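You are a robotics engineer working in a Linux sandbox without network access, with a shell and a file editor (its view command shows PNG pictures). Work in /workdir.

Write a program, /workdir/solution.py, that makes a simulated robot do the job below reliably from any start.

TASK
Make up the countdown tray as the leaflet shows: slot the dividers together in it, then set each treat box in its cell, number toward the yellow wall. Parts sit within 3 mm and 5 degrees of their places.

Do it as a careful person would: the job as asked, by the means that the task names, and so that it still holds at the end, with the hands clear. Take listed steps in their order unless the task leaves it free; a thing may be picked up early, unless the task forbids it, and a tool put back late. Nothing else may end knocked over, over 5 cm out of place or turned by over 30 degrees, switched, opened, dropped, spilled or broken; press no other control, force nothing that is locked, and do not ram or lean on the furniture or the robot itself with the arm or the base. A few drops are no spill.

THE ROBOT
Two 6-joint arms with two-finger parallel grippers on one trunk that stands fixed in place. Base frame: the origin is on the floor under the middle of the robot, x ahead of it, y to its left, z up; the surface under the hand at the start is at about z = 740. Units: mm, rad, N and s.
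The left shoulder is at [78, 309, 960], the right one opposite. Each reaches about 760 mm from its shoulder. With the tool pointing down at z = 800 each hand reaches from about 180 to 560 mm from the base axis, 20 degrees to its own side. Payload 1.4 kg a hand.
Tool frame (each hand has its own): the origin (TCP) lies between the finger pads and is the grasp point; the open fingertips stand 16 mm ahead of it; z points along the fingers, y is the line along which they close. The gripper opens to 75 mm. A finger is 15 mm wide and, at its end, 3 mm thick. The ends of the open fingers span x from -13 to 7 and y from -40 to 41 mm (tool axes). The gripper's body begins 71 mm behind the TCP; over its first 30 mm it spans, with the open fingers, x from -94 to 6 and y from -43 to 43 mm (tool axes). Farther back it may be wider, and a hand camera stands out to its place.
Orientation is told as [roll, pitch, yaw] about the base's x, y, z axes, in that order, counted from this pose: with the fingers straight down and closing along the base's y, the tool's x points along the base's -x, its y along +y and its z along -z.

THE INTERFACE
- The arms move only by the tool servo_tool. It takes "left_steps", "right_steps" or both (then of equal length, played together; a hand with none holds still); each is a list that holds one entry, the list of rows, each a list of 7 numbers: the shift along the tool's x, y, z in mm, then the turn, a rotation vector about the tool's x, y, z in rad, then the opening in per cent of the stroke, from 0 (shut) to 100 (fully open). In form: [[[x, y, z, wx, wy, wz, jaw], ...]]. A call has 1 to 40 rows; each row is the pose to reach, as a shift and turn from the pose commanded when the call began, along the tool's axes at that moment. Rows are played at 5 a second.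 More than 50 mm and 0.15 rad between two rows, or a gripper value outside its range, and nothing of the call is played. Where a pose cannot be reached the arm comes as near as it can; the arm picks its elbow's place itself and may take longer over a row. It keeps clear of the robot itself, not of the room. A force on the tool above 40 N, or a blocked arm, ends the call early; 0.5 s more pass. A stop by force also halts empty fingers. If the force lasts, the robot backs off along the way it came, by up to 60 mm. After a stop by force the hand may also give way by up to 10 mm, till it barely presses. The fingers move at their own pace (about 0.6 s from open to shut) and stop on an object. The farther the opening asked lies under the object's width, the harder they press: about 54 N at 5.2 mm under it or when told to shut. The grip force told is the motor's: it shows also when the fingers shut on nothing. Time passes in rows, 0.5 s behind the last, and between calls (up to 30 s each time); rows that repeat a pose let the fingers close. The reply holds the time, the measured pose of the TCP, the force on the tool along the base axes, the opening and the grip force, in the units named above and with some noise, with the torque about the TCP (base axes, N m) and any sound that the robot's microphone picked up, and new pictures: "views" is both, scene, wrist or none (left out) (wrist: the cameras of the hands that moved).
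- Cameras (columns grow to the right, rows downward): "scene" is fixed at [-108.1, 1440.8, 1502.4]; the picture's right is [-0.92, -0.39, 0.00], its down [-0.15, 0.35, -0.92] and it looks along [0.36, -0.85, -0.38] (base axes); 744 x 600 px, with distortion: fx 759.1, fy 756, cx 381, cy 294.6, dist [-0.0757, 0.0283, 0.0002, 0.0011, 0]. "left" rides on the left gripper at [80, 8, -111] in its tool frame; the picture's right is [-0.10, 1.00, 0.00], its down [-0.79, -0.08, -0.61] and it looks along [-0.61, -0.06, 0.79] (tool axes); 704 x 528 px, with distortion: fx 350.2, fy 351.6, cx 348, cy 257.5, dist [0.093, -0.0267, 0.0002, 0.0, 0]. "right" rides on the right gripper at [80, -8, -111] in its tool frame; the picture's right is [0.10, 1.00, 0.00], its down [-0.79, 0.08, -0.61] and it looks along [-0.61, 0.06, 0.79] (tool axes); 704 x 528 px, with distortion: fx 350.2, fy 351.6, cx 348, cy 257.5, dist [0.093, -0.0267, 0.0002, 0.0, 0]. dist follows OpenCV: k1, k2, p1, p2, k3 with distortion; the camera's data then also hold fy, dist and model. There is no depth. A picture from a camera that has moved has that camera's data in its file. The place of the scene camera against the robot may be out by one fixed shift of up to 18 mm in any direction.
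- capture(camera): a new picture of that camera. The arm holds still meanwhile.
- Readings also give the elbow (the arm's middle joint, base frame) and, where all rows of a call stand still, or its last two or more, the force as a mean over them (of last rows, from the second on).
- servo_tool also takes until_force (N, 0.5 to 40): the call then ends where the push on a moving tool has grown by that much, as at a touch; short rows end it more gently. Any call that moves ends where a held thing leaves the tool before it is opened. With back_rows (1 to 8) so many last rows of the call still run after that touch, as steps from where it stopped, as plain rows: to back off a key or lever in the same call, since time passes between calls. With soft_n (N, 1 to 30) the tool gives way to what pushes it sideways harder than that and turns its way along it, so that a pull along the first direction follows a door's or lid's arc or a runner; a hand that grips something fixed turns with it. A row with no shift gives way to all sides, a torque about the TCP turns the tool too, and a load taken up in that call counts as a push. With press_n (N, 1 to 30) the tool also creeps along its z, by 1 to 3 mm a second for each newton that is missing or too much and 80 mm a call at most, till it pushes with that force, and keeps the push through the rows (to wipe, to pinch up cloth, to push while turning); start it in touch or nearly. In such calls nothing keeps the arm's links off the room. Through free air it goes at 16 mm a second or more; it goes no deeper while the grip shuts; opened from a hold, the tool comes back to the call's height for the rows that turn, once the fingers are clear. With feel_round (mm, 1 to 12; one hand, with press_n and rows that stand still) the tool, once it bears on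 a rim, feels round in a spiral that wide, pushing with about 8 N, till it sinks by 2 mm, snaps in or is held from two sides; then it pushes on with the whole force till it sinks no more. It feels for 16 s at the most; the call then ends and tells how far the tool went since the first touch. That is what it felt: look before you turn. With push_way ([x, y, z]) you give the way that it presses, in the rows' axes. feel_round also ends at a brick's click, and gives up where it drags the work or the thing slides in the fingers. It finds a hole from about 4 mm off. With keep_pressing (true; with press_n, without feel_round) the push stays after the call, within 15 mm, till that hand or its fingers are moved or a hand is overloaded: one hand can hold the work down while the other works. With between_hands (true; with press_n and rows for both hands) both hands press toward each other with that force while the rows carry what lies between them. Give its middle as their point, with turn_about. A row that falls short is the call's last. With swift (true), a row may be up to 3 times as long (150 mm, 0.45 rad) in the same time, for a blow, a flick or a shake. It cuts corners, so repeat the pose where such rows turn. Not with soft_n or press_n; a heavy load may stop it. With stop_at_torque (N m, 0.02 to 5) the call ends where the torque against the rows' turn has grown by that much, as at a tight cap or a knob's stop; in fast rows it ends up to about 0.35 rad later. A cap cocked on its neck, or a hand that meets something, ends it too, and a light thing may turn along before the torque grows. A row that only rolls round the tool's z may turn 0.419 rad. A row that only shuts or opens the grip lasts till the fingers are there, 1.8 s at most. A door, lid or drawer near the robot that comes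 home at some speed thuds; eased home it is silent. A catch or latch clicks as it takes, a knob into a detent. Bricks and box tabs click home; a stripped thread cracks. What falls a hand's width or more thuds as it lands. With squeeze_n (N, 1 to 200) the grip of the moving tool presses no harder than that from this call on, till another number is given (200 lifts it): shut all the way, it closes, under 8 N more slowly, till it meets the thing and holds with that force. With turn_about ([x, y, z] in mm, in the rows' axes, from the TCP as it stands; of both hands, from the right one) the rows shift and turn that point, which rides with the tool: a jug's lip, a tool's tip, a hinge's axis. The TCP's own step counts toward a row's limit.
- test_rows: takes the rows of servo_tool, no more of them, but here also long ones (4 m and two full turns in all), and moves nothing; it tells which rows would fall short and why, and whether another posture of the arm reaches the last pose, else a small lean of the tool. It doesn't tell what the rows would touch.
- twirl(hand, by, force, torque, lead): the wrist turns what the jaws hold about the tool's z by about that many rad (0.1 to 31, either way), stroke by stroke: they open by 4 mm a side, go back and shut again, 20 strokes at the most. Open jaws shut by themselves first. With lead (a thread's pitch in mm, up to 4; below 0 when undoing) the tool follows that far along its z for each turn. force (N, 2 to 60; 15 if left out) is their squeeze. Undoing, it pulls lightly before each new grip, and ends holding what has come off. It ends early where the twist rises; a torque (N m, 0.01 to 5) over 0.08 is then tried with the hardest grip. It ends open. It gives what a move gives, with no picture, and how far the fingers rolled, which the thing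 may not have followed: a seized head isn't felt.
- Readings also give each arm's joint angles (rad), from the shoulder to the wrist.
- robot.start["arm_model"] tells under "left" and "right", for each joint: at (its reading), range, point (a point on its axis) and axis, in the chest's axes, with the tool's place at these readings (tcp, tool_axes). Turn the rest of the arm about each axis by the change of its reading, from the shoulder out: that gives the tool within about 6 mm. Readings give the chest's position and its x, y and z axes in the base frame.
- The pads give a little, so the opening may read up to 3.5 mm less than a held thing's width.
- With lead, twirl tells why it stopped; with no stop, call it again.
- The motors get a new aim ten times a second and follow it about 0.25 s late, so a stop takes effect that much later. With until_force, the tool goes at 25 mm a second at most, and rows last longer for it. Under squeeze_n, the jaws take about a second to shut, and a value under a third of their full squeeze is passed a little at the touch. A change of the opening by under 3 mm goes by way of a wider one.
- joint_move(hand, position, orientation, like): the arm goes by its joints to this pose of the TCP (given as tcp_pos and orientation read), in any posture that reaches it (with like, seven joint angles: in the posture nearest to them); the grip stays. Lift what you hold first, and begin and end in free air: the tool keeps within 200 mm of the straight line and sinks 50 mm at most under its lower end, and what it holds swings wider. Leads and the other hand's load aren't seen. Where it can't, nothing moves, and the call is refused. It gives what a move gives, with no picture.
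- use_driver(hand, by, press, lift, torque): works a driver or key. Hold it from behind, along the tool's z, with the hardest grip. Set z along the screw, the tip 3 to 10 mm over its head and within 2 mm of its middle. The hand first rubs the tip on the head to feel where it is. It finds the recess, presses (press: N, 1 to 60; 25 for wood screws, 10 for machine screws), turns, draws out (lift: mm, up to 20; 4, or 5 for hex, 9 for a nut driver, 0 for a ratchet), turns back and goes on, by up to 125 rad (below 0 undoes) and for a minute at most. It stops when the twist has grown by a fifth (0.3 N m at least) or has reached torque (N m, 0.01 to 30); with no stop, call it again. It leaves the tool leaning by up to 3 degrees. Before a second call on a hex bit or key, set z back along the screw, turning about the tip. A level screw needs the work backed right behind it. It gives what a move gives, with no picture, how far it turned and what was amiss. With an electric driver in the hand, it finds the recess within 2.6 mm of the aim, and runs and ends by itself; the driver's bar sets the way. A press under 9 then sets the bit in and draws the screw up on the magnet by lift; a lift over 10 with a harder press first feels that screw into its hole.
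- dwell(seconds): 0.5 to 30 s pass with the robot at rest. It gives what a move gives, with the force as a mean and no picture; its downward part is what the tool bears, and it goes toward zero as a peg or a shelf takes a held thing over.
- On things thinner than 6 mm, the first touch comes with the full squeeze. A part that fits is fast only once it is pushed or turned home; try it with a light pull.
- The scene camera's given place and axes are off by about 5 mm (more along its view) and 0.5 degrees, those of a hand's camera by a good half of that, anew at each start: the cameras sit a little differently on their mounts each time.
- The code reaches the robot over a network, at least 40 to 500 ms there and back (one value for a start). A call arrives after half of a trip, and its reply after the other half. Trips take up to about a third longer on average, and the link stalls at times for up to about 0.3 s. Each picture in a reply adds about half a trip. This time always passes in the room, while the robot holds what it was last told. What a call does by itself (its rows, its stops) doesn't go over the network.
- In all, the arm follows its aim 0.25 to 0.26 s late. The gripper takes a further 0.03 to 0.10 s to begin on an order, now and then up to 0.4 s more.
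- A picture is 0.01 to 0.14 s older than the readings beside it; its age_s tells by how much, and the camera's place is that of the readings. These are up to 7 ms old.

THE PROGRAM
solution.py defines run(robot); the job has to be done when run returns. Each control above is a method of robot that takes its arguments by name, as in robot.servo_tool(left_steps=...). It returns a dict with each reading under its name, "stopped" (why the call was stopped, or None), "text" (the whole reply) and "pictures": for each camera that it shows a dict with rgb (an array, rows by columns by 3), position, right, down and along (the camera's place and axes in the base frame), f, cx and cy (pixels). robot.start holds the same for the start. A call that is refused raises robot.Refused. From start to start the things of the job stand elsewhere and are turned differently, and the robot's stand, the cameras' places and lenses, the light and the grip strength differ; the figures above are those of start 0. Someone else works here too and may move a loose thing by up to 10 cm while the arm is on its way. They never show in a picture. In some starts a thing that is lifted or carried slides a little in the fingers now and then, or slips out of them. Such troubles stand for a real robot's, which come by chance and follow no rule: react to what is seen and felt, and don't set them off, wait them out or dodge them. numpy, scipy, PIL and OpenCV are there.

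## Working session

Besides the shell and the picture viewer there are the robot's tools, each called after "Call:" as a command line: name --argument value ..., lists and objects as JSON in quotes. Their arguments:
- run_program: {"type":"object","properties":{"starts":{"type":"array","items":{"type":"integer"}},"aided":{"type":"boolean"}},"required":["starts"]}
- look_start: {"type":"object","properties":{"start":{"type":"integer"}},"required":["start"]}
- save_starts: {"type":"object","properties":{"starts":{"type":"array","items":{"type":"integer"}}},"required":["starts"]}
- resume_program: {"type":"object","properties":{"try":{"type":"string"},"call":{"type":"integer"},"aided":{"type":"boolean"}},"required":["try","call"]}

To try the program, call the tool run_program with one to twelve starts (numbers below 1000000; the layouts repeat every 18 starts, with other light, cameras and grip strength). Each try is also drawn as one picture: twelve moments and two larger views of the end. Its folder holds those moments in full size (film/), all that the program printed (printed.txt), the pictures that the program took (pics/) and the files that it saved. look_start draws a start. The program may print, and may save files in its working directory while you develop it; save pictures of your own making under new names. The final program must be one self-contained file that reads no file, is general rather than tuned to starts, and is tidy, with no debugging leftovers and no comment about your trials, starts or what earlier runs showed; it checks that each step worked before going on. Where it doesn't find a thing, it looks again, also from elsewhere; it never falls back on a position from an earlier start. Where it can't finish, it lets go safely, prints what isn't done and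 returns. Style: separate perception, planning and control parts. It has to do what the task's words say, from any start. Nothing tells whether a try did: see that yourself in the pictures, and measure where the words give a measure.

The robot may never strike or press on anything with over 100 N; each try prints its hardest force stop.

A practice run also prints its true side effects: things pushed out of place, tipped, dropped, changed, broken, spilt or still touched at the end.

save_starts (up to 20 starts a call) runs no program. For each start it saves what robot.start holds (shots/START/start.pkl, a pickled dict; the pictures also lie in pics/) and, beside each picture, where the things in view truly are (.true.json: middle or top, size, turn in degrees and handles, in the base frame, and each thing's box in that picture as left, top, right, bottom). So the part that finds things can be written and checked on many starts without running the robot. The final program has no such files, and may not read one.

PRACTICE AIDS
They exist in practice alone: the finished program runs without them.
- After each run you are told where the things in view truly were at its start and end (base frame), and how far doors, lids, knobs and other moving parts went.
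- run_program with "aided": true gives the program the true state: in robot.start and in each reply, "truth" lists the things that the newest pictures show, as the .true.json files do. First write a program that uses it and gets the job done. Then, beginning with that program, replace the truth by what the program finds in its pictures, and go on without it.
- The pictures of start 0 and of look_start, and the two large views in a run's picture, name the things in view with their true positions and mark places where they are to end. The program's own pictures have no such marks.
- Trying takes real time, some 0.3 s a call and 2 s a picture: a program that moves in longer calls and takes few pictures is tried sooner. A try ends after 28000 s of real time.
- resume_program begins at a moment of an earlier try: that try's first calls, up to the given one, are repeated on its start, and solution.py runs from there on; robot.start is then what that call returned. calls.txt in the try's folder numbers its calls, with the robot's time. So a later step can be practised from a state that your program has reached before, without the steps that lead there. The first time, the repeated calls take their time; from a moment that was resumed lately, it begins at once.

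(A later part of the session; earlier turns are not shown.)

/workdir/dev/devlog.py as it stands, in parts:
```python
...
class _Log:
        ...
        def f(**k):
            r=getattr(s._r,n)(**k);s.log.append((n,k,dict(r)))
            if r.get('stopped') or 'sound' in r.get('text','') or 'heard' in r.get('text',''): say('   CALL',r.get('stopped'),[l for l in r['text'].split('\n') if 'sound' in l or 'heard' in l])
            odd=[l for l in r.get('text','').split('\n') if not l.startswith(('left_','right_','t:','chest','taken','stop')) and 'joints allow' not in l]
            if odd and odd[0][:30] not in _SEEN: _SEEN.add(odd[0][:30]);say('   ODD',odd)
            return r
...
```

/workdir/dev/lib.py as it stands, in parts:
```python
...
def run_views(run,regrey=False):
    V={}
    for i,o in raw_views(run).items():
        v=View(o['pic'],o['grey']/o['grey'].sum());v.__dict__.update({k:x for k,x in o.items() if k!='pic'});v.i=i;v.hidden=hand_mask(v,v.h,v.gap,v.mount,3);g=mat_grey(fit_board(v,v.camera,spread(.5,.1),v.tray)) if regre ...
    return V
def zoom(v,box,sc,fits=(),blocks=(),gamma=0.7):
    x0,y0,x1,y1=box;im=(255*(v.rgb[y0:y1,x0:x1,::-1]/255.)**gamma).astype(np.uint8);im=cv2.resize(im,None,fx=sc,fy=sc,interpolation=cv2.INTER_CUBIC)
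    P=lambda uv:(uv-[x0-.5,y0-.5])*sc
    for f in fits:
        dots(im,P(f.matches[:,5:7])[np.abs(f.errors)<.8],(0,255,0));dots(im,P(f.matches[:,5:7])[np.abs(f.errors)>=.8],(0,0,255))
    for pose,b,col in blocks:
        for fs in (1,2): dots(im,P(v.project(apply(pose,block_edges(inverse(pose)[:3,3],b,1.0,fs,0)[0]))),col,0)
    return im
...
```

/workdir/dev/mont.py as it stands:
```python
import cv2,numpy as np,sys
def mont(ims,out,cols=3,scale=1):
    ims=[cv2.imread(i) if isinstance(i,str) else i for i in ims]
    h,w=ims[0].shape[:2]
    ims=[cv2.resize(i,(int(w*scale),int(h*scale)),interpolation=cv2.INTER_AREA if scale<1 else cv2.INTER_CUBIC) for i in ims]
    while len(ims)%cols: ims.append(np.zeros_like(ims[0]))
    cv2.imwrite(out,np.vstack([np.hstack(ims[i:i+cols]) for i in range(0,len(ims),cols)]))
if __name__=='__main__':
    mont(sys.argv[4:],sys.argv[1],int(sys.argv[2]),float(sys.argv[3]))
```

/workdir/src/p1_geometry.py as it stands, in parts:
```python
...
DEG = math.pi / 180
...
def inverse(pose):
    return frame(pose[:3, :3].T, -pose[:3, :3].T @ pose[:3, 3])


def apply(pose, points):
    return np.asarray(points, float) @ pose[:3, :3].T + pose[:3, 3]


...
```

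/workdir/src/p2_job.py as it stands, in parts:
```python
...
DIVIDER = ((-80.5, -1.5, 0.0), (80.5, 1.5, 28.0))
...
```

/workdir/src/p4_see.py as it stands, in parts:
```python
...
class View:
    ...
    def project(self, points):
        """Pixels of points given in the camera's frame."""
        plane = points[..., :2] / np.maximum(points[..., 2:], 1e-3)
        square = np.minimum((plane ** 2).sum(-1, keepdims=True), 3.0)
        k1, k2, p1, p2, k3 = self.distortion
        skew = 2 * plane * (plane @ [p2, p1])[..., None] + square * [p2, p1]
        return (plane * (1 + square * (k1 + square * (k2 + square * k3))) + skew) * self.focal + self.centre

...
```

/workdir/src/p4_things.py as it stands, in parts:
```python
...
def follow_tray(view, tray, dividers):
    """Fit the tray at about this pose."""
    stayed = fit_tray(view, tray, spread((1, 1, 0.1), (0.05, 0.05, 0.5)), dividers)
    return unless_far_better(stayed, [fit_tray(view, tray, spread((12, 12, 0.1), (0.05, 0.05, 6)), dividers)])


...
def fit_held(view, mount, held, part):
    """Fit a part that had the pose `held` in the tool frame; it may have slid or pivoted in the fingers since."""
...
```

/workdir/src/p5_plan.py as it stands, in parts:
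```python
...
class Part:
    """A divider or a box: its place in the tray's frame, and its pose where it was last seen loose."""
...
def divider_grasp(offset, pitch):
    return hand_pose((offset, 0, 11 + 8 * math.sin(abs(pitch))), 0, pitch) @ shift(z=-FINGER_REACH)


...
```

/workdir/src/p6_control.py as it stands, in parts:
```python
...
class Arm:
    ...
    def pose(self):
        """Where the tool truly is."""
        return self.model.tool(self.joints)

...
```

Call:
run_program --starts '[121,122,124,125,120,123]'

```text
start 121: the program ran to its end; ended at 886 s after 327 calls; force stops 0; side effects: none; picture: runs/017_start121/film.png
truly, at the start (base frame, mm): black divider middle [530.0, 170.0, 760.0], turned 0.0 degrees; purple divider middle [530.0, 212.0, 760.0], turned 0.0 degrees; black divider middle [530.0, 254.0, 760.0], turned 0.0 degrees; purple divider middle [530.0, 296.0, 760.0], turned 0.0 degrees; orange treat box middle [560.0, -94.0, 775.0], turned 26.0 degrees; white treat box middle [668.0, 62.0, 775.0], turned -104.0 degrees; green treat box middle [471.0, -372.0, 775.0], turned 127.0 degrees; purple treat box middle [391.0, -383.0, 772.0], turned -25.0 degrees; yellow treat box middle [688.0, 282.0, 775.0], turned 156.0 degrees; red treat box middle [434.0, -236.0, 775.0], turned -85.0 degrees; teal treat box middle [522.0, -209.0, 775.0], turned 105.0 degrees; pink treat box middle [432.0, 354.0, 775.0], turned -113.0 degrees; black treat box middle [694.0, -172.0, 775.0], turned 137.0 degrees; countdown project board middle [565.0, -5.0, 747.0], turned -90.0 degrees; countdown tray middle [530.0, 45.0, 762.0], turned -90.0 degrees
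truly, at the end (base frame, mm): black divider middle [557.0, 47.0, 764.0], turned -90.0 degrees; purple divider middle [530.0, 20.0, 764.0], turned 0.0 degrees; black divider middle [504.0, 47.0, 764.0], turned -90.0 degrees; purple divider middle [530.0, 73.0, 764.0], turned 0.0 degrees; orange treat box middle [583.0, 100.0, 779.0], turned -90.0 degrees; white treat box middle [584.0, 47.0, 779.0], turned -90.0 degrees; green treat box middle [583.0, -7.0, 779.0], turned -90.0 degrees; purple treat box middle [531.0, 101.0, 779.0], turned -91.0 degrees; yellow treat box middle [530.0, 47.0, 779.0], turned -91.0 degrees; red treat box middle [530.0, -8.0, 779.0], turned -90.0 degrees; teal treat box middle [478.0, 101.0, 779.0], turned -90.0 degrees; pink treat box middle [477.0, 48.0, 779.0], turned -90.0 degrees; black treat box middle [476.0, -5.0, 779.0], turned -90.0 degrees
[18 t27] SEARCH white treat box None
[30 t72] STUDY [175.18 -79.88  24.26] [ 0.56 -0.    0.83]
[38 t101]    found [ 242.93 -126.82   -5.99] [-0. -0.  1.] False
[38 t101] black divider
[58 t157]    divider 145 145 [-80.52   0.01  -0.06  80.48   0.09  -0.21]
[58 t157] black divider
[77 t211]    divider 160 160 [-80.58   0.08   0.39  80.42   0.32   0.36]
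[77 t211] purple divider
[96 t259]    divider 154 154 [-80.61  -0.07   0.23  80.39  -0.29   0.54]
[96 t259] purple divider
[113 t301]    divider 153 153 [-80.61  -0.04   0.07  80.39  -0.27   0.61]
[113 t301] green treat box
[126 t337] white treat box
The white treat box: it is out of reach.
[126 t337] SETBACK it is out of reach
[126 t337] white treat box
[126 t337] SEARCH white treat box [ 242.93 -126.82   -5.99]
[155 t424]    found [142.36  15.87  -0.22] [-0.  0.  1.] False
[169 t460] orange treat box
[196 t536] red treat box
[209 t568] yellow treat box
[234 t635] purple treat box
[258 t699] black treat box
[273 t742] MOVED black treat box [ 24.1  -78.8   -0.47  -0.04  -0.11  -0.67]
[286 t778] pink treat box
[299 t809] teal treat box
The tray is made up.
real 1072 cpu 117 calls 328 pics 88

start 122: the program ran to its end; ended at 539 s after 233 calls; force stops 0; side effects: none; picture: runs/017_start122/film.png
truly, at the start (base frame, mm): black divider middle [480.0, 70.0, 760.0], turned 0.0 degrees; purple divider middle [480.0, 112.0, 760.0], turned 0.0 degrees; black divider middle [480.0, 154.0, 760.0], turned 0.0 degrees; purple divider middle [480.0, 196.0, 760.0], turned 0.0 degrees; orange treat box middle [488.0, -255.0, 775.0], turned -174.0 degrees; white treat box middle [252.0, 259.0, 769.0], turned -34.0 degrees; green treat box middle [298.0, -237.0, 769.0], turned 159.0 degrees; purple treat box middle [607.0, -241.0, 775.0], turned -22.0 degrees; yellow treat box middle [353.0, 173.0, 773.0], turned -90.0 degrees; red treat box middle [570.0, -335.0, 775.0], turned 114.0 degrees; teal treat box middle [299.0, -412.0, 769.0], turned -76.0 degrees; pink treat box middle [615.0, 127.0, 775.0], turned 55.0 degrees; black treat box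 middle [409.0, -237.0, 775.0], turned -179.0 degrees; countdown tray middle [480.0, -55.0, 762.0], turned -90.0 degrees; countdown project board middle [515.0, -105.0, 747.0], turned -90.0 degrees
truly, at the end (base frame, mm): black divider middle [507.0, -57.0, 764.0], turned 90.0 degrees; purple divider middle [481.0, -84.0, 764.0], turned 0.0 degrees; black divider middle [454.0, -57.0, 764.0], turned -90.0 degrees; purple divider middle [481.0, -30.0, 764.0], turned 0.0 degrees; orange treat box middle [534.0, -5.0, 779.0], turned -90.0 degrees; white treat box middle [533.0, -58.0, 779.0], turned -90.0 degrees; green treat box middle [534.0, -111.0, 779.0], turned -90.0 degrees; purple treat box middle [481.0, -4.0, 779.0], turned -90.0 degrees; yellow treat box middle [481.0, -57.0, 779.0], turned -90.0 degrees; red treat box middle [481.0, -110.0, 779.0], turned -90.0 degrees; teal treat box middle [427.0, -4.0, 779.0], turned -90.0 degrees; pink treat box middle [428.0, -59.0, 779.0], turned -90.0 degrees; black treat box middle [427.0, -109.0, 779.0], turned -90.0 degrees
[18 t21] black divider
[38 t77]    divider 147 148 [-80.48   0.04  -0.5   80.52   0.07  -0.13]
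[38 t77] black divider
[54 t126]    missed
[69 t164]    divider 157 157 [-80.57   0.08   0.65  80.43   0.28   0.6 ]
[69 t164] purple divider
[86 t202]    divider 144 144 [-80.61  -0.05  -0.14  80.38  -0.31   0.52]
[86 t202] purple divider
[103 t240]    divider 150 150 [-80.54   0.04  -0.35  80.46  -0.05   0.1 ]
[103 t240] green treat box
[117 t273] white treat box
[131 t304] orange treat box
[145 t334] red treat box
[158 t366] yellow treat box
[158 t366]   plan right 32.0 1.3 pitch 16 False
[173 t398] purple treat box
[188 t429] black treat box
[201 t458] pink treat box
[216 t496] teal treat box
The tray is made up.
real 710 cpu 34 calls 234 pics 53

start 124: the program ran to its end; ended at 619 s after 259 calls; force stops 0; side effects: none; picture: runs/017_start124/film.png
truly, at the start (base frame, mm): black divider middle [530.0, 220.0, 760.0], turned 0.0 degrees; purple divider middle [530.0, 262.0, 760.0], turned 0.0 degrees; black divider middle [530.0, 304.0, 760.0], turned 0.0 degrees; purple divider middle [530.0, 346.0, 760.0], turned 0.0 degrees; orange treat box middle [487.0, -127.0, 775.0], turned 36.0 degrees; white treat box middle [656.0, 332.0, 775.0], turned -166.0 degrees; green treat box middle [502.0, -34.0, 775.0], turned 179.0 degrees; purple treat box middle [613.0, -264.0, 775.0], turned 12.0 degrees; yellow treat box middle [422.0, 428.0, 775.0], turned -23.0 degrees; red treat box middle [702.0, -28.0, 775.0], turned 76.0 degrees; teal treat box middle [609.0, -111.0, 775.0], turned -43.0 degrees; pink treat box middle [581.0, 513.0, 769.0], turned -49.0 degrees; black treat box middle [451.0, -271.0, 775.0], turned -134.0 degrees
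truly, at the end (base frame, mm): black divider middle [558.0, 95.0, 764.0], turned -90.0 degrees; purple divider middle [531.0, 69.0, 764.0], turned 0.0 degrees; black divider middle [505.0, 95.0, 764.0], turned -90.0 degrees; purple divider middle [531.0, 121.0, 764.0], turned 0.0 degrees; orange treat box middle [584.0, 147.0, 779.0], turned -90.0 degrees; white treat box middle [584.0, 95.0, 779.0], turned -90.0 degrees; green treat box middle [584.0, 43.0, 779.0], turned -90.0 degrees; purple treat box middle [532.0, 148.0, 779.0], turned -90.0 degrees; yellow treat box middle [532.0, 95.0, 779.0], turned -90.0 degrees; red treat box middle [532.0, 42.0, 779.0], turned -90.0 degrees; teal treat box middle [479.0, 148.0, 779.0], turned -90.0 degrees; pink treat box middle [479.0, 95.0, 779.0], turned -90.0 degrees; black treat box middle [479.0, 41.0, 779.0], turned -90.0 degrees
[18 t24] black divider
[37 t78]    divider 152 152 [-80.56   0.07   0.55  80.44   0.25   0.48]
[37 t78] black divider
[55 t122]    divider 158 158 [-80.63   0.15   1.04  80.37   0.41   0.6 ]
[55 t122] purple divider
[72 t161]    divider 145 150 [-80.53   0.06  -0.67  80.47  -0.05   0.25]
[72 t161] purple divider
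[89 t199]    divider 159 159 [-80.63  -0.07   0.31  80.37  -0.32   0.61]
[89 t199] green treat box
[104 t234] white treat box
[119 t266] orange treat box
[145 t333] red treat box
[172 t403] yellow treat box
[185 t432] purple treat box
[211 t501] black treat box
[225 t533] pink treat box
[240 t568] teal treat box
The tray is made up.
real 763 cpu 38 calls 260 pics 58

start 125: the program ran to its end; ended at 582 s after 249 calls; force stops 0; side effects: none; picture: runs/017_start125/film.png
truly, at the start (base frame, mm): black divider middle [480.0, 170.0, 760.0], turned 0.0 degrees; purple divider middle [480.0, 212.0, 760.0], turned 0.0 degrees; black divider middle [480.0, 254.0, 760.0], turned 0.0 degrees; purple divider middle [480.0, 296.0, 760.0], turned 0.0 degrees; orange treat box middle [614.0, -24.0, 775.0], turned -123.0 degrees; white treat box middle [370.0, 469.0, 769.0], turned -130.0 degrees; green treat box middle [639.0, -333.0, 775.0], turned 76.0 degrees; purple treat box middle [380.0, -220.0, 775.0], turned 161.0 degrees; yellow treat box middle [651.0, 369.0, 775.0], turned -151.0 degrees; red treat box middle [520.0, -451.0, 769.0], turned 59.0 degrees; teal treat box middle [397.0, -319.0, 775.0], turned -78.0 degrees; pink treat box middle [560.0, 487.0, 769.0], turned -132.0 degrees; black treat box middle [687.0, -464.0, 769.0], turned 123.0 degrees; countdown tray middle [480.0, 45.0, 762.0], turned -90.0 degrees; countdown project board middle [515.0, -5.0, 747.0], turned -90.0 degrees; orange swatch card middle [420.0, 245.0, 575.0], turned -90.0 degrees
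truly, at the end (base frame, mm): black divider middle [506.0, 45.0, 764.0], turned -90.0 degrees; purple divider middle [479.0, 19.0, 764.0], turned 0.0 degrees; black divider middle [453.0, 45.0, 764.0], turned -90.0 degrees; purple divider middle [479.0, 72.0, 764.0], turned 0.0 degrees; orange treat box middle [533.0, 97.0, 779.0], turned -91.0 degrees; white treat box middle [532.0, 45.0, 779.0], turned -90.0 degrees; green treat box middle [532.0, -9.0, 779.0], turned -90.0 degrees; purple treat box middle [479.0, 97.0, 779.0], turned -90.0 degrees; yellow treat box middle [480.0, 47.0, 779.0], turned -90.0 degrees; red treat box middle [479.0, -8.0, 779.0], turned -90.0 degrees; teal treat box middle [425.0, 98.0, 779.0], turned -90.0 degrees; pink treat box middle [426.0, 47.0, 779.0], turned -90.0 degrees; black treat box middle [425.0, -9.0, 779.0], turned -90.0 degrees
[18 t22] black divider
[36 t73]    divider 156 157 [-80.53  -0.    -0.57  80.47   0.12  -0.37]
[36 t73] black divider
[53 t114]    divider 157 163 [-80.5   -0.04  -0.19  80.5    0.    -0.06]
[53 t114] purple divider
[71 t155]    divider 153 156 [-80.53   0.05  -0.28  80.47  -0.02   0.03]
[71 t155] purple divider
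[90 t198]    divider 161 161 [-80.62  -0.04  -0.36  80.37  -0.29   0.76]
[90 t198] green treat box
[112 t251] white treat box
[125 t283] orange treat box
[140 t319] red treat box
[147 t339]    CALL stopped in row 17 (right hand): the held thing left the tool; the commanded pose is now the measured one []
The red treat box: the right arm stopped short: stopped in row 17 (right hand): the held thing left the tool; the commanded pose is now the measured one.
[148 t340] SETBACK the right arm stopped short: stopped in row 17 (right hand): the held thing left the tool; the commanded pose is now the measured one
[148 t340] red treat box
[151 t343] SEARCH red treat box [ 127.96 -329.89    0.  ]
[155 t350]    found [  65.54 -379.55   -0.19] [-0.  0.  1.] False
[168 t385] yellow treat box
[185 t426] purple treat box
[201 t464] black treat box
[215 t499] pink treat box
[231 t539] teal treat box
The tray is made up.
real 711 cpu 39 calls 250 pics 57

start 120: the program ran to its end; ended at 678 s after 272 calls; force stops 0; side effects: none; picture: runs/017_start120/film.png
truly, at the start (base frame, mm): black divider middle [480.0, 170.0, 760.0], turned 0.0 degrees; purple divider middle [480.0, 212.0, 760.0], turned 0.0 degrees; black divider middle [480.0, 254.0, 760.0], turned 0.0 degrees; purple divider middle [480.0, 296.0, 760.0], turned 0.0 degrees; orange treat box middle [564.0, -394.0, 775.0], turned 5.0 degrees; white treat box middle [610.0, 419.0, 772.0], turned -134.0 degrees; green treat box middle [633.0, -14.0, 775.0], turned -101.0 degrees; purple treat box middle [232.0, -221.0, 769.0], turned -65.0 degrees; yellow treat box middle [344.0, 252.0, 772.0], turned -174.0 degrees; red treat box middle [441.0, -231.0, 775.0], turned 123.0 degrees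; teal treat box middle [476.0, -87.0, 775.0], turned -110.0 degrees; pink treat box middle [375.0, 359.0, 775.0], turned -8.0 degrees; black treat box middle [532.0, -207.0, 775.0], turned -85.0 degrees; countdown tray middle [480.0, 45.0, 762.0], turned -90.0 degrees; countdown project board middle [515.0, -5.0, 747.0], turned -90.0 degrees
truly, at the end (base frame, mm): black divider middle [509.0, 46.0, 764.0], turned -91.0 degrees; purple divider middle [482.0, 20.0, 764.0], turned -1.0 degrees; black divider middle [456.0, 47.0, 764.0], turned -91.0 degrees; purple divider middle [483.0, 73.0, 764.0], turned -1.0 degrees; orange treat box middle [536.0, 99.0, 779.0], turned -91.0 degrees; white treat box middle [536.0, 45.0, 779.0], turned -90.0 degrees; green treat box middle [536.0, -7.0, 779.0], turned -91.0 degrees; purple treat box middle [483.0, 100.0, 779.0], turned -90.0 degrees; yellow treat box middle [484.0, 46.0, 779.0], turned -91.0 degrees; red treat box middle [482.0, -5.0, 779.0], turned -91.0 degrees; teal treat box middle [430.0, 100.0, 779.0], turned -91.0 degrees; pink treat box middle [430.0, 47.0, 779.0], turned -91.0 degrees; black treat box middle [428.0, -7.0, 779.0], turned -90.0 degrees
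[18 t22] black divider
[38 t80]    divider 158 158 [-80.59   0.08   0.26  80.41   0.32   0.57]
[38 t80] black divider
[57 t144]    missed
[72 t180]    divider 156 156 [-80.59   0.08   0.57  80.41   0.26   0.64]
[72 t180] purple divider
[92 t234]    divider 162 162 [-80.59  -0.02   0.04  80.41  -0.21   0.63]
[92 t234] purple divider
[109 t272]    divider 155 163 [-80.52   0.05  -0.26  80.47  -0.03   0.35]
[109 t272] green treat box
[118 t293]    missed
[126 t308] white treat box
[140 t340] orange treat box
The orange treat box: it is not where it was seen.
[155 t384] SETBACK it is not where it was seen
[155 t384] orange treat box
[155 t384] SEARCH orange treat box [-165.02  -35.48   -6.  ]
[157 t390]    found [-156.13   59.95   -5.86] [-0.  0.  1.] False
[169 t420] red treat box
[182 t454] yellow treat box
[196 t490] purple treat box
[209 t527] MOVED purple treat box [15.85  0.64 -0.12  0.01 -0.15  4.22]
[224 t560] black treat box
[239 t595] pink treat box
[253 t628] teal treat box
The tray is made up.
real 874 cpu 44 calls 273 pics 61

start 123: the program ran to its end; ended at 970 s after 365 calls; force stops 0; side effects: none; picture: runs/017_start123/film.png
truly, at the start (base frame, mm): black divider middle [480.0, 220.0, 760.0], turned 0.0 degrees; purple divider middle [480.0, 262.0, 760.0], turned 0.0 degrees; black divider middle [480.0, 304.0, 760.0], turned 0.0 degrees; purple divider middle [480.0, 346.0, 760.0], turned 0.0 degrees; orange treat box middle [639.0, -297.0, 775.0], turned -173.0 degrees; white treat box middle [336.0, 155.0, 772.0], turned -14.0 degrees; green treat box middle [463.0, -195.0, 775.0], turned -47.0 degrees; purple treat box middle [373.0, -376.0, 772.0], turned -90.0 degrees; yellow treat box middle [507.0, 518.0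, 769.0], turned 61.0 degrees; red treat box middle [585.0, -427.0, 769.0], turned 102.0 degrees; teal treat box middle [547.0, -127.0, 775.0], turned 66.0 degrees; pink treat box middle [641.0, 139.0, 775.0], turned 0.0 degrees; black treat box middle [437.0, -334.0, 775.0], turned -102.0 degrees
truly, at the end (base frame, mm): black divider middle [509.0, 99.0, 764.0], turned -90.0 degrees; purple divider middle [482.0, 73.0, 764.0], turned 0.0 degrees; black divider middle [456.0, 99.0, 764.0], turned -90.0 degrees; purple divider middle [482.0, 126.0, 764.0], turned -1.0 degrees; orange treat box middle [536.0, 152.0, 779.0], turned -90.0 degrees; white treat box middle [537.0, 99.0, 779.0], turned -90.0 degrees; green treat box middle [536.0, 45.0, 779.0], turned -90.0 degrees; purple treat box middle [483.0, 152.0, 779.0], turned -90.0 degrees; yellow treat box middle [484.0, 99.0, 779.0], turned -90.0 degrees; red treat box middle [483.0, 47.0, 779.0], turned -91.0 degrees; teal treat box middle [430.0, 151.0, 779.0], turned -90.0 degrees; pink treat box middle [431.0, 99.0, 779.0], turned -90.0 degrees; black treat box middle [430.0, 47.0, 779.0], turned -90.0 degrees
[18 t24] black divider
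[37 t78]    divider 160 161 [-80.58   0.05   0.41  80.42   0.24   0.37]
[37 t78] black divider
[51 t122]    missed
[60 t151]    missed
[61 t154] SEEK TRAY
[71 t190]    missed
[79 t216]    missed
[87 t242]    missed
The black divider: it does not enter its grooves.
[88 t244] SETBACK it does not enter its grooves
[88 t244] black divider
[120 t315] SHIFTED [-0.14  0.01  3.01  0.01 -2.37  0.02]
[130 t354]    missed
[132 t357] SHIFTED [-0.15  0.01  3.1   0.01 -2.5   0.02]
[141 t389]    missed
[142 t392] SEEK TRAY
[146 t405] SHIFTED [-0.15  0.02  3.2   0.01 -2.53  0.02]
[157 t447]    missed
[159 t450] SHIFTED [-0.15  0.01  3.23  0.01 -2.78  0.02]
[166 t475]    missed
[168 t478] SHIFTED [-0.15  0.02  3.32  0.01 -2.9   0.02]
[182 t518]    divider 175 175 [-80.55  -0.01   0.03  80.45   0.12   1.01]
[182 t518] purple divider
[201 t563]    divider 153 162 [-80.49   0.08  -0.44  80.51   0.06  -0.12]
[201 t563] purple divider
[219 t604]    divider 155 163 [-80.58  -0.03   0.56  80.42  -0.17   0.5 ]
[219 t604] green treat box
[233 t638] white treat box
[246 t669] orange treat box
[260 t704] red treat box
[276 t743] yellow treat box
[292 t785] purple treat box
[306 t822] black treat box
[321 t856] pink treat box
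[336 t893] teal treat box
The tray is made up.
real 1284 cpu 48 calls 366 pics 73
```

```bash
cd /workdir; awk '$1>=37 && $1<=182' runs/017_start123/debug.txt | grep -v "approach\|settle" | cut -c1-110 | tr -s ' ' | head -150
```

```text
 37 look True 439 tray 221 223 [0.86 0.72] -0.12
 37 divider 160 161 [-80.58 0.05 0.41 80.42 0.24 0.37]
 37 black divider
 37 plan left 0.9 pitch 2
 39 look True 725 tray 178 181 [0.66 0.67] -0.10
 39 rack 98 116 [ 0.12 209.16 0. ]
 41 gap 2.0
 42 look True 594 tray 118 125 [0.58 0.51] 0.01
 42 rack 54 61 [ 0.12 209.16 0.01]
 42 gripped [ 0.03 0.13 1.37 0.16 -0.06 0.03]
 45 look True 432 tray 251 269 [0.81 0.62] -0.08
 45 held 54 54 [-0. -0.01 -0.03 0.02 -0.65 -0. ]
 46 feet [-79.44 0.26 32.73 80.95 0.56 46.7 ]
 47 feet [-78.59 1.81 22.13 81.76 1.39 36.59]
 47 near 0
 48 feet [-78.43 2.11 20.58 81.89 1.68 35.36]
 48 near 2
 49 feet [-78.62 2.22 20.18 81.71 2.07 34.95]
 49 near 2.5
 50 feet [-78.51 2.12 20.38 81.81 1.97 35.15]
 50 near 4
 51 feet [-79.09 1.74 21.53 81.28 1.58 35.82]
 51 missed
 53 look True 405 tray 251 265 [0.66 1.2 ] -0.12
 53 held 54 54 [ 0.01 -0. 0.62 0.02 0.16 -0.01]
 55 feet [-80.04 -0.17 30.31 80.32 -0.03 44.69]
 56 feet [-79.38 1.74 25.64 81. 1.56 39.77]
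 56 near 0
 57 feet [-78.59 2.07 24.37 81.89 1.46 37.24]
 57 near 2
 58 feet [-78.48 0.2 20.47 81.94 0.23 34.09]
 58 near 2.5
 59 feet [-78.8 0.75 20.42 81.53 0.27 35.11]
 59 near 4
 60 feet [-79.51 0.78 20.03 80.88 0.16 34.1 ]
 60 missed
 61 SEEK TRAY
 63 look True 1296 tray 330 342 [0.63 2. ] -0.30
 65 look True 421 tray 251 268 [0.64 2.08] -0.27
 65 held 53 53 [ 0.04 0.01 2.36 0.02 -1.05 0. ]
 66 feet [-80.39 -0.37 31.79 79.99 -0.73 45.87]
 67 feet [-77.89 1.49 24.63 82.43 0.96 39.44]
 67 near 0
 68 feet [-78.07 1.81 24.38 82.34 1.47 38.1 ]
 68 near 2
 69 feet [-76.85 0.97 22.77 83.5 0.73 37.26]
 69 near 2.5
 70 feet [-77.9 2.19 22.28 82.37 1.65 37.56]
 70 near 4
 71 feet [-77.43 2.1 22.65 82.86 1.57 37.77]
 71 missed
 73 look True 408 tray 248 262 [0.61 2.53] -0.29
 73 held 54 54 [ 0.04 0.01 2.41 0.02 -1.07 0. ]
 74 feet [-79.42 0.48 32.15 80.92 0.23 46.63]
 75 feet [-78.69 1.94 25.59 81.68 2.14 39.86]
 75 near 0
 76 feet [-78.89 1.99 25.55 81.57 2.2 38.71]
 76 near 2
 77 feet [-78.1 2.14 24.46 82.36 2.14 37.59]
 77 near 2.5
 78 feet [-77.26 1.67 23.27 83.13 1.37 37.36]
 78 near 4
 79 feet [-78.59 2.16 22.31 81.71 1.82 37.32]
 79 missed
 81 look True 415 tray 251 267 [0.61 3.1 ] -0.36
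 81 held 54 54 [ 0.04 0.01 2.39 0.02 -1.1 0. ]
 82 feet [-80.04 -0.61 32.66 80.33 -0.35 46.92]
 83 feet [-78.73 2.25 25.16 81.62 1.88 39.67]
 83 near 0
 84 feet [-78.25 2.32 24.89 82.2 1.94 38.14]
 84 near 2
 85 feet [-78.05 2.28 24.39 82.41 2.2 37.63]
 85 near 2.5
 86 feet [-77.79 2.41 23.51 82.58 2.02 37.7 ]
 86 near 4
 87 feet [-78.17 2.27 23.14 82.19 1.86 37.47]
 87 missed
 88 SETBACK it does not enter its grooves
 88 black divider
 92 look True 698 tray 147 159 [0.54 3.58] -0.34
 93 set down [ 1.4 0.89 14.54]
 95 look True 698 tray 147 158 [0.46 3.62] -0.36
 96 set down [ 1.81 1.54 14.31]
 98 look True 686 tray 154 157 [0.51 3.63] -0.37
 99 set down [ 4.25 1.57 13.63]
 101 look True 698 tray 149 154 [0.5 3.62] -0.36
 102 set down [ 3.57 1.22 13.69]
 104 look True 687 tray 150 153 [0.45 3.65] -0.36
 105 set down [ 3.12 0.88 14.13]
 107 look True 692 tray 150 155 [0.51 3.63] -0.34
 108 set down [ 3.21 -0.42 7.04]
 110 plan left 1.5 pitch -7
 112 look True 697 tray 179 183 [0.53 3.57] -0.44
 112 rack 94 104 [ 0.1 208.73 0. ]
 116 gap 2.0
 117 look True 554 tray 125 131 [0.55 3.51] -0.30
 117 rack 49 52 [ 0.1 209.04 0. ]
 117 gripped [-0.41 0.11 0.42 0.1 0.17 0.02]
 120 look True 449 tray 250 264 [0.67 3.64] -0.40
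 120 held 46 46 [-0.14 0.01 3.01 0.01 -2.37 0.02]
 120 SHIFTED [-0.14 0.01 3.01 0.01 -2.37 0.02]
 122 feet [-79.67 -0.46 30.98 80.71 -0.25 45.09]
 123 feet [-78.17 0.37 21.24 82.17 -0.17 35.83]
 123 near 0
 124 feet [-79.74 0.79 21.47 80.64 1.04 35.6 ]
 124 near 2
 125 feet [-79.81 1.67 21.75 80.6 1.05 35.55]
 125 near 2.5
 126 feet [-79.8 1.95 21.63 80.6 1.62 35.45]
 126 near 4
 127 feet [-80.09 1.32 21.66 80.31 0.89 35.6 ]
 127 far 0.0
 128 feet [-79.19 2.13 27.55 81.67 1.47 34.24]
 128 far 1.2
 129 feet [-79.28 2.97 27.97 81.6 2.22 34.05]
 129 far 2.2
 130 feet [-78.34 2.47 27.39 82.53 1.72 33.79]
 130 missed
 132 look True 417 tray 249 257 [0.86 3.8 ] -0.36
 132 held 46 46 [-0.15 0.01 3.1 0.01 -2.5 0.02]
 132 SHIFTED [-0.15 0.01 3.1 0.01 -2.5 0.02]
 135 feet [-79.99 -0.16 32. 80.39 -0.03 46.19]
 136 feet [-79.07 0.63 20.94 81.25 0.11 35.73]
 136 near 0
 137 feet [-79.82 0.99 20.93 80.58 0.8 34.77]
 137 near 2
 138 feet [-80.04 1.2 21.2 80.38 1.65 34.9 ]
 138 far 0.0
 139 feet [-78.71 1.57 27.36 82.14 1.11 34.13]
 139 far 1.2
 140 feet [-77.83 1.98 27.53 83.03 1.46 34.16]
 140 far 2.2
 141 feet [-79.17 3.35 28.05 81.73 2.5 33.71]
 141 missed
 142 SEEK TRAY
 144 look True 1312 tray 323 332 [0.91 3.79] -0.34
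 146 look True 435 tray 256 267 [1.01 3.78] -0.33
 146 held 46 46 [-0.15 0.02 3.2 0.01 -2.53 0.02]
 146 SHIFTED [-0.15 0.02 3.2 0.01 -2.53 0.02]
 149 feet [-80.38 0.13 31.25 80.04 -0.11 44.98]
 150 feet [-79.27 0.76 22.3 81.11 0.74 36.39]
 150 near 0
 151 feet [-79.72 0.64 21.97 80.69 0.99 35.73]
 151 near 2
 152 feet [-79.72 2.16 20.72 80.68 1.49 34.62]
 152 near 2.5
 153 feet [-79.79 0.92 20.73 80.64 1.16 34.21]
 153 near 4
 154 feet [-79.96 0.95 20.39 80.45 0.88 34.17]
 154 far 0.0
```

```bash
cd /workdir; awk '$1>=154 && $1<=182' runs/017_start123/debug.txt | grep -v "approach\|settle" | cut -c1-110 | tr -s ' ' | head -50; cat > dev/t64.py <<'E'
exec(open('/workdir/dev/lib.py').read())
run=sys.argv[1];V=run_views(run);ims=[]
for i in map(int,sys.argv[2:]):
    v=V[i];p=[p for p in v.parts[:4] if not p['seated']][0]
    part=Part(p['colour'],DIVIDER,p['place']);f=fit_held(v,v.mount,p['gripped'],part)
    seated=[(q['colour'],q['place']) for q in v.parts[:4] if q['seated']]
    t=follow_tray(v,v.tray,seated)
    ims.append(zoom(v,(130,0,570,300),2,[f,t],[(f.pose,DIVIDER,(255,128,0)),(t.pose@p['place'],DIVIDER,(255,0,255))],0.55))
mont(ims,'pics/a.png',2,1)
E
python dev/t64.py 017_start123 45 53 132 168
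```

```text
 154 feet [-79.96 0.95 20.39 80.45 0.88 34.17]
 154 far 0.0
 155 feet [-79.5 1.45 27.44 81.39 1.43 33.47]
 155 far 1.2
 156 feet [-79.45 2.13 27.61 81.45 1.71 33.34]
 156 far 2.2
 157 feet [-78.06 5.85 26.43 82.79 5.46 33.35]
 157 missed
 159 look True 408 tray 235 255 [0.98 3.99] -0.29
 159 held 46 46 [-0.15 0.01 3.23 0.01 -2.78 0.02]
 159 SHIFTED [-0.15 0.01 3.23 0.01 -2.78 0.02]
 161 feet [-79.67 -0.33 32.94 80.71 -0.05 47.1 ]
 162 feet [-79.19 0.71 21.24 81.16 0.88 35.73]
 162 near 0
 163 feet [-79.9 0.53 21.47 80.5 0.76 35.31]
 163 far 0.0
 164 feet [-79.24 2.25 27.56 81.64 2.06 33.84]
 164 far 1.2
 165 feet [-79.55 2.75 27.16 81.33 2.49 33.47]
 165 far 2.2
 166 feet [-79.52 4.66 27.49 81.38 4.54 33.22]
 166 missed
 168 look True 397 tray 249 265 [1.23 4. ] -0.29
 168 held 46 47 [-0.15 0.02 3.32 0.01 -2.9 0.02]
 168 SHIFTED [-0.15 0.02 3.32 0.01 -2.9 0.02]
 171 feet [-79.82 0.08 32.58 80.55 0.37 46.75]
 172 feet [-80.17 0.63 19.79 80.18 0.53 34.29]
 172 near 0
 173 feet [-78.84 1.01 20.91 81.55 0.88 34.95]
 173 near 2
 174 feet [-79.46 0.95 20.95 80.98 0.51 34.34]
 174 near 2.5
 175 feet [-78.91 0.77 21.29 81.5 0.32 35. ]
 175 near 4
 176 feet [-81.61 -1.28 21.56 78.9 -0.98 34.15]
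 176 far 0.0
 177 feet [-81.18 -1.54 16.81 79.76 -1.81 21.16]
 178 feet [-81.78 -1.17 5.95 79.22 -1.03 6.03]
 182 look True 403 tray 144 148 [1.5 4.41] -0.36
 182 divider 175 175 [-80.55 -0.01 0.03 80.45 0.12 1.01]
 182 purple divider
 182 plan left 0.7 pitch 7
```

View /workdir/pics/a.png

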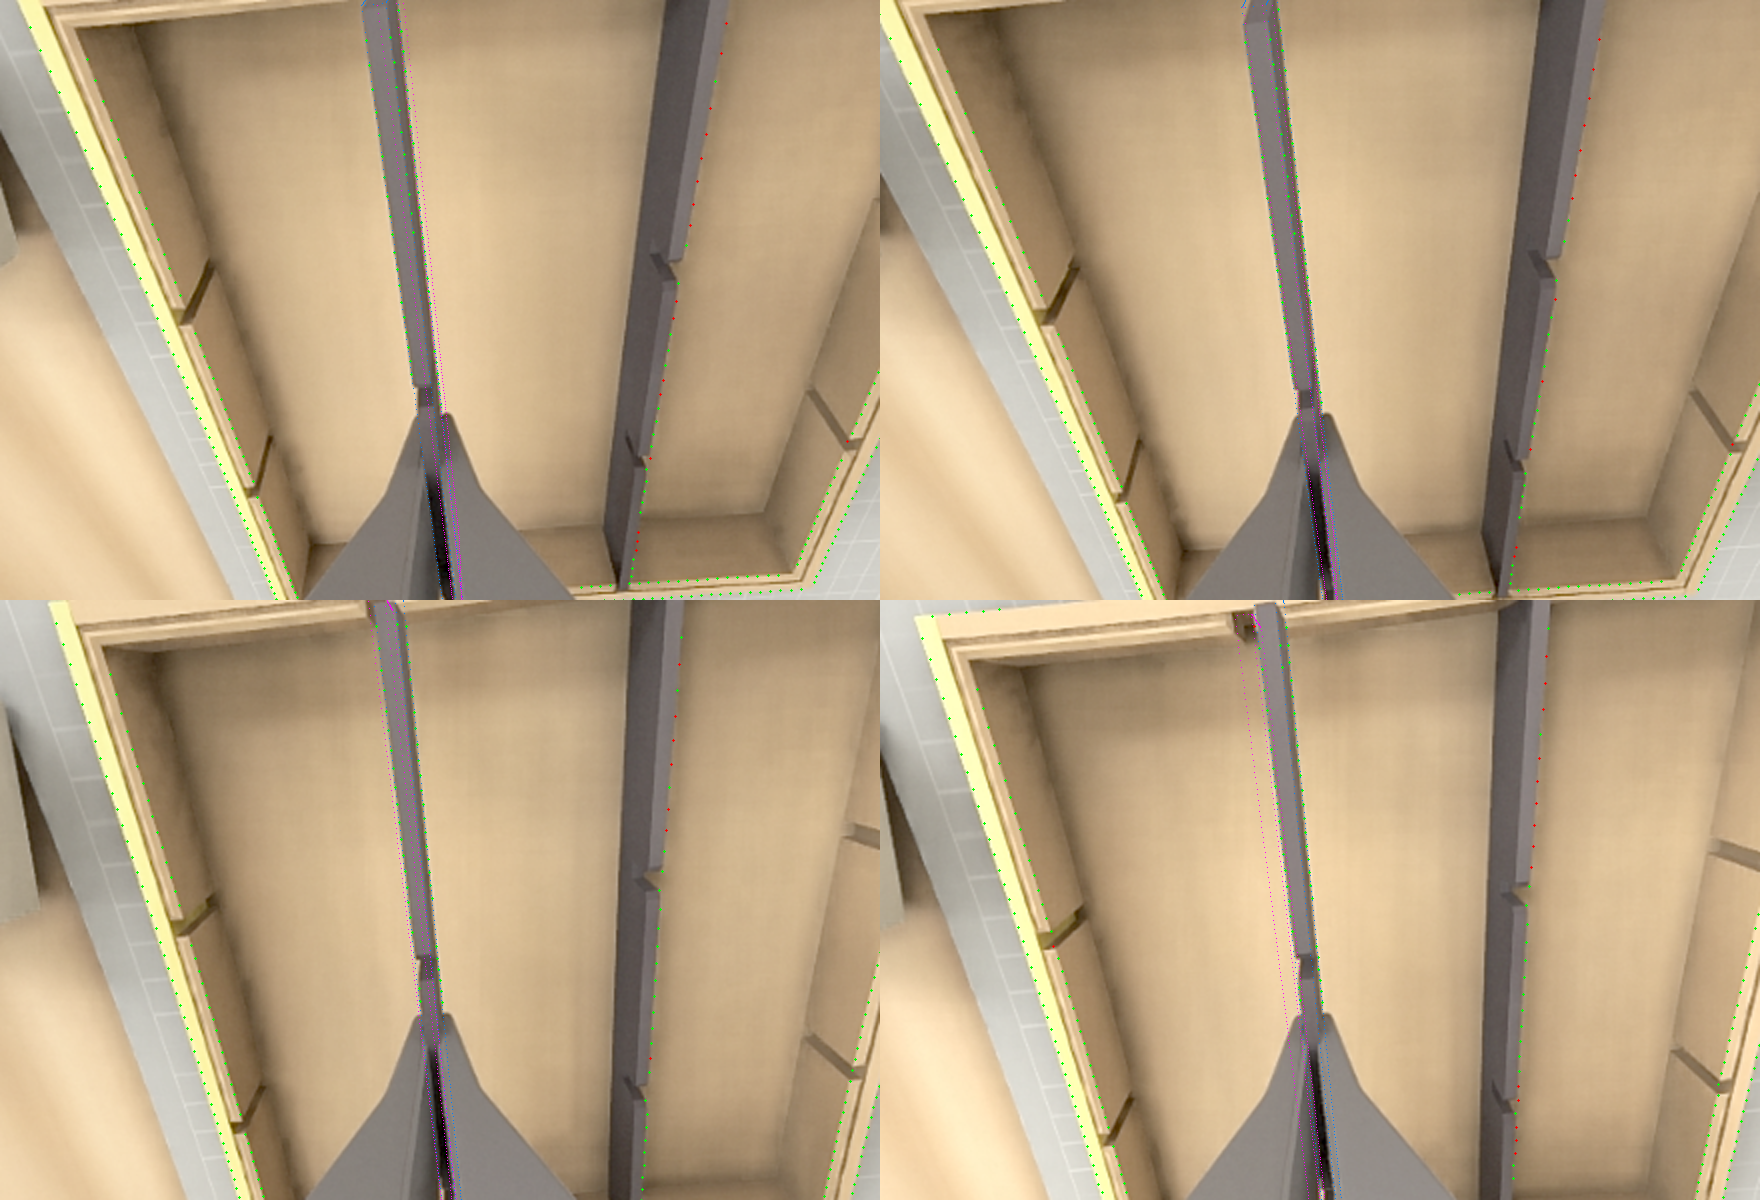

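```bash
cd /workdir; cat > dev/t65.py <<'E'
import glob,re,numpy as np
np.set_printoptions(precision=1,suppress=True,linewidth=200)
R=[]
for d in sorted(glob.glob('runs/01[0-9]*')):
    try: L=open(d+'/debug.txt').read().split('\n')
    except: continue
    k=0;cur=None
    for l in L:
        w=l.split()
        if len(w)<2: continue
        nums=lambda:np.array([float(x) for x in re.findall(r'-?\d+\.?\d*',l[l.index('['):])])
        if w[1]=='plan' and k<4 and 'pitch' in w and len(w)<=6: cur=dict(hand=w[2],pitch=int(w[-1]),near=0,far=0,miss=cur['miss'] if cur else 0,first=None)
        elif cur is None: continue
        elif w[1]=='feet':
            cur['feet']=nums()
        elif w[1]=='held': cur['n']=int(w[2]);cur['near']=cur['far']=0
        elif w[1]=='near': cur['near']+=1
        elif w[1]=='far': cur['far']+=1
        elif w[1]=='missed': cur['miss']+=1
        elif w[1]=='divider' and 'feet' in cur:
            f=cur['feet'];R.append((k,cur['hand'],cur['pitch'],cur['n'],cur['miss'],cur['near'],cur['far'],f[0]+80.5,f[1],f[4],f[2],f[5],d[5:]));k+=1;cur=None
import collections
for key in sorted({(r[0],r[1]) for r in R}):
    A=np.array([r[2:12] for r in R if r[:2]==key],float)
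    print(key,len(A),'mean pitch,n,miss,near,far,dx,yn,yf,zn,zf',A.mean(0),'sd',A.std(0)[5:])
for lo,hi in((-20,3),(3,9),(9,16),(16,50)):
    A=np.array([r[2:12] for r in R if lo<=r[2]<hi],float)
    if len(A): print('pitch',lo,hi,len(A),A.mean(0),'sd',A.std(0)[5:],'missrate',(A[:,2]>0).mean().round(2))
for r in R:
    if r[4]>0: print(r[:7],np.array(r[7:12]),r[12])
E
python dev/t65.py
```

```text
(0, 'left') 26 mean pitch,n,miss,near,far,dx,yn,yf,zn,zf [22.3 60.2  0.   1.5  1.1  0.2  0.6  0.5  0.1  0.5] sd [0.5 0.6 0.6 0.7 0.9]
(0, 'right') 7 mean pitch,n,miss,near,far,dx,yn,yf,zn,zf [16.4 68.7  0.   1.6  1.1  0.2 -0.3 -0.4 -0.3 -0.1] sd [0.4 0.4 0.4 0.5 0.5]
(1, 'left') 30 mean pitch,n,miss,near,far,dx,yn,yf,zn,zf [10.9 60.2  0.6  1.9  1.3  0.1  0.2  0.1  0.6  0.8] sd [0.7 0.8 0.8 1.3 1.4]
(1, 'right') 3 mean pitch,n,miss,near,far,dx,yn,yf,zn,zf [20.  71.   0.   2.   1.   0.1 -0.1 -0.1 -0.6 -0.4] sd [0.4 0.3 0.3 0.2 0.5]
(2, 'left') 30 mean pitch,n,miss,near,far,dx,yn,yf,zn,zf [18.2 63.5  0.   1.   1.3  0.6 -0.2 -0.4  0.7  1.4] sd [0.5 0.5 0.5 0.6 0.7]
(2, 'right') 3 mean pitch,n,miss,near,far,dx,yn,yf,zn,zf [15.  72.   0.   1.   1.  -0.1 -0.3 -0.1  0.8  0.9] sd [0.1 0.2 0.2 0.3 0.5]
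(3, 'left') 30 mean pitch,n,miss,near,far,dx,yn,yf,zn,zf [13.2 61.8  0.   1.1  1.1  0.5 -0.1 -0.3  0.3  0.8] sd [0.4 0.4 0.5 0.6 0.6]
(3, 'right') 3 mean pitch,n,miss,near,far,dx,yn,yf,zn,zf [30.  75.3  0.   1.   1.   0.5 -0.2 -0.3  0.   0.4] sd [0.1 0.4 0.6 0.3 0.4]
pitch -20 3 6 [ 0.5 47.5  2.3  2.5  1.2 -0.9 -0.7 -0.7  2.3  2.2] sd [0.5 0.6 0.7 2.  2.3] missrate 0.5
pitch 3 9 33 [ 6.3 57.6  0.1  1.5  1.1  0.3  0.  -0.1  0.1  0.6] sd [0.5 0.6 0.7 0.7 0.8] missrate 0.09
pitch 9 16 31 [12.6 62.1  0.1  1.5  1.2  0.3  0.1 -0.   0.3  0.7] sd [0.5 0.6 0.7 0.6 0.7] missrate 0.06
pitch 16 50 62 [25.2 67.   0.   1.2  1.2  0.4  0.1  0.   0.3  0.8] sd [0.5 0.6 0.7 0.7 0.9] missrate 0.0
(1, 'left', 5, 66, 1, 1, 1) [-0.5 -0.1  0.1 -1.1 -1.5] 010_start61
(1, 'left', 10, 71, 2, 3, 1) [ 0.7 -0.  -0.4  0.2  1.4] 011_start72
(3, 'left', 5, 55, 1, 1, 1) [0.1 0.1 0.2 0.2 0.9] 013_start105
(0, 'left', 7, 77, 1, 2, 1) [ 0.9  0.8  0.7 -0.5  0.3] 013_start96
(1, 'left', 2, 46, 4, 3, 1) [-0.7 -1.  -1.   1.1  1.4] 015_start113
(1, 'left', 2, 41, 1, 3, 1) [ 0.2 -1.  -1.4  4.1  4.6] 017_start120
(1, 'left', 15, 74, 1, 1, 3) [-0.9 -0.8 -0.6  0.4  0. ] 017_start122
(1, 'left', -7, 46, 9, 4, 1) [-1.3 -1.2 -1.   6.   6. ] 017_start123
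```

```bash
cd /workdir; cat > dev/t66.py <<'E'
exec(open('/workdir/dev/lib.py').read())
V=run_views('017_start123');v=V[45]
print('rows of top corner; pitch by column',np.arange(-10,31,5))
for off in (-42,-25,-20,-15,-10,-5,0,5):
    print(off,np.array([v.project(apply(inverse(v.mount)@inverse(divider_grasp(off,p*DEG)),[(-80.5,0,28),(-80.5,0,0)]))[:,1] for p in np.arange(-10,31,5)]).T.round().astype(int).tolist())
E
python dev/t66.py; python dev/t21.py 15 12 5 6 1 2>&1 | grep -v "^   "
```

```text
rows of top corner; pitch by column [-10  -5   0   5  10  15  20  25  30]
-42 [[131, 139, 147, 155, 164, 173, 182, 192, 201], [120, 119, 119, 119, 120, 121, 122, 125, 128]]
-25 [[72, 79, 88, 98, 110, 123, 137, 152, 167], [71, 68, 67, 67, 68, 70, 74, 79, 86]]
-20 [[52, 58, 68, 78, 91, 105, 120, 137, 155], [55, 51, 50, 50, 51, 53, 57, 63, 70]]
-15 [[31, 37, 46, 57, 70, 85, 102, 121, 141], [38, 34, 32, 31, 32, 34, 38, 45, 53]]
-10 [[9, 14, 22, 33, 47, 63, 82, 103, 126], [20, 15, 12, 11, 11, 13, 18, 25, 35]]
-5 [[-14, -11, -3, 8, 22, 39, 60, 83, 109], [2, -4, -9, -11, -11, -9, -5, 3, 13]]
0 [[-38, -37, -31, -20, -6, 12, 34, 60, 89], [-17, -25, -31, -34, -36, -34, -30, -22, -11]]
5 [[-64, -65, -61, -51, -37, -19, 5, 33, 66], [-37, -47, -54, -59, -62, -62, -58, -50, -38]]
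15 (480.0, 95.0) ['l1.0 p5 o-5 h51', 'l0.8 p2 o-5 h67', 'l0.7 p7 o-5 h67', 'l0.7 p5 o-5 h67']
12 (480.0, 45.0) ['l1.2 p12 o-4 h51', 'l0.8 p5 o-5 h67', 'l0.9 p10 o-4 h67', 'l0.7 p7 o-5 h67']
5 (530.0, 145.0) ['l1.5 p12 o-4 h51', 'l1.0 p5 o-5 h67', 'l0.8 p10 o-4 h67', 'l0.8 p7 o-5 h67']
6 (530.0, 195.0) ['l1.3 p7 o-5 h51', 'l1.0 p5 o-5 h67', 'l0.8 p7 o-5 h67', 'l0.8 p7 o-5 h67']
1 (480.0, -155.0) ['r1.1 p7 o-5 h51', 'r1.6 p20 o-4 h67', 'r0.9 p15 o1 h67', 'r2.0 p28 o2 h67']
```

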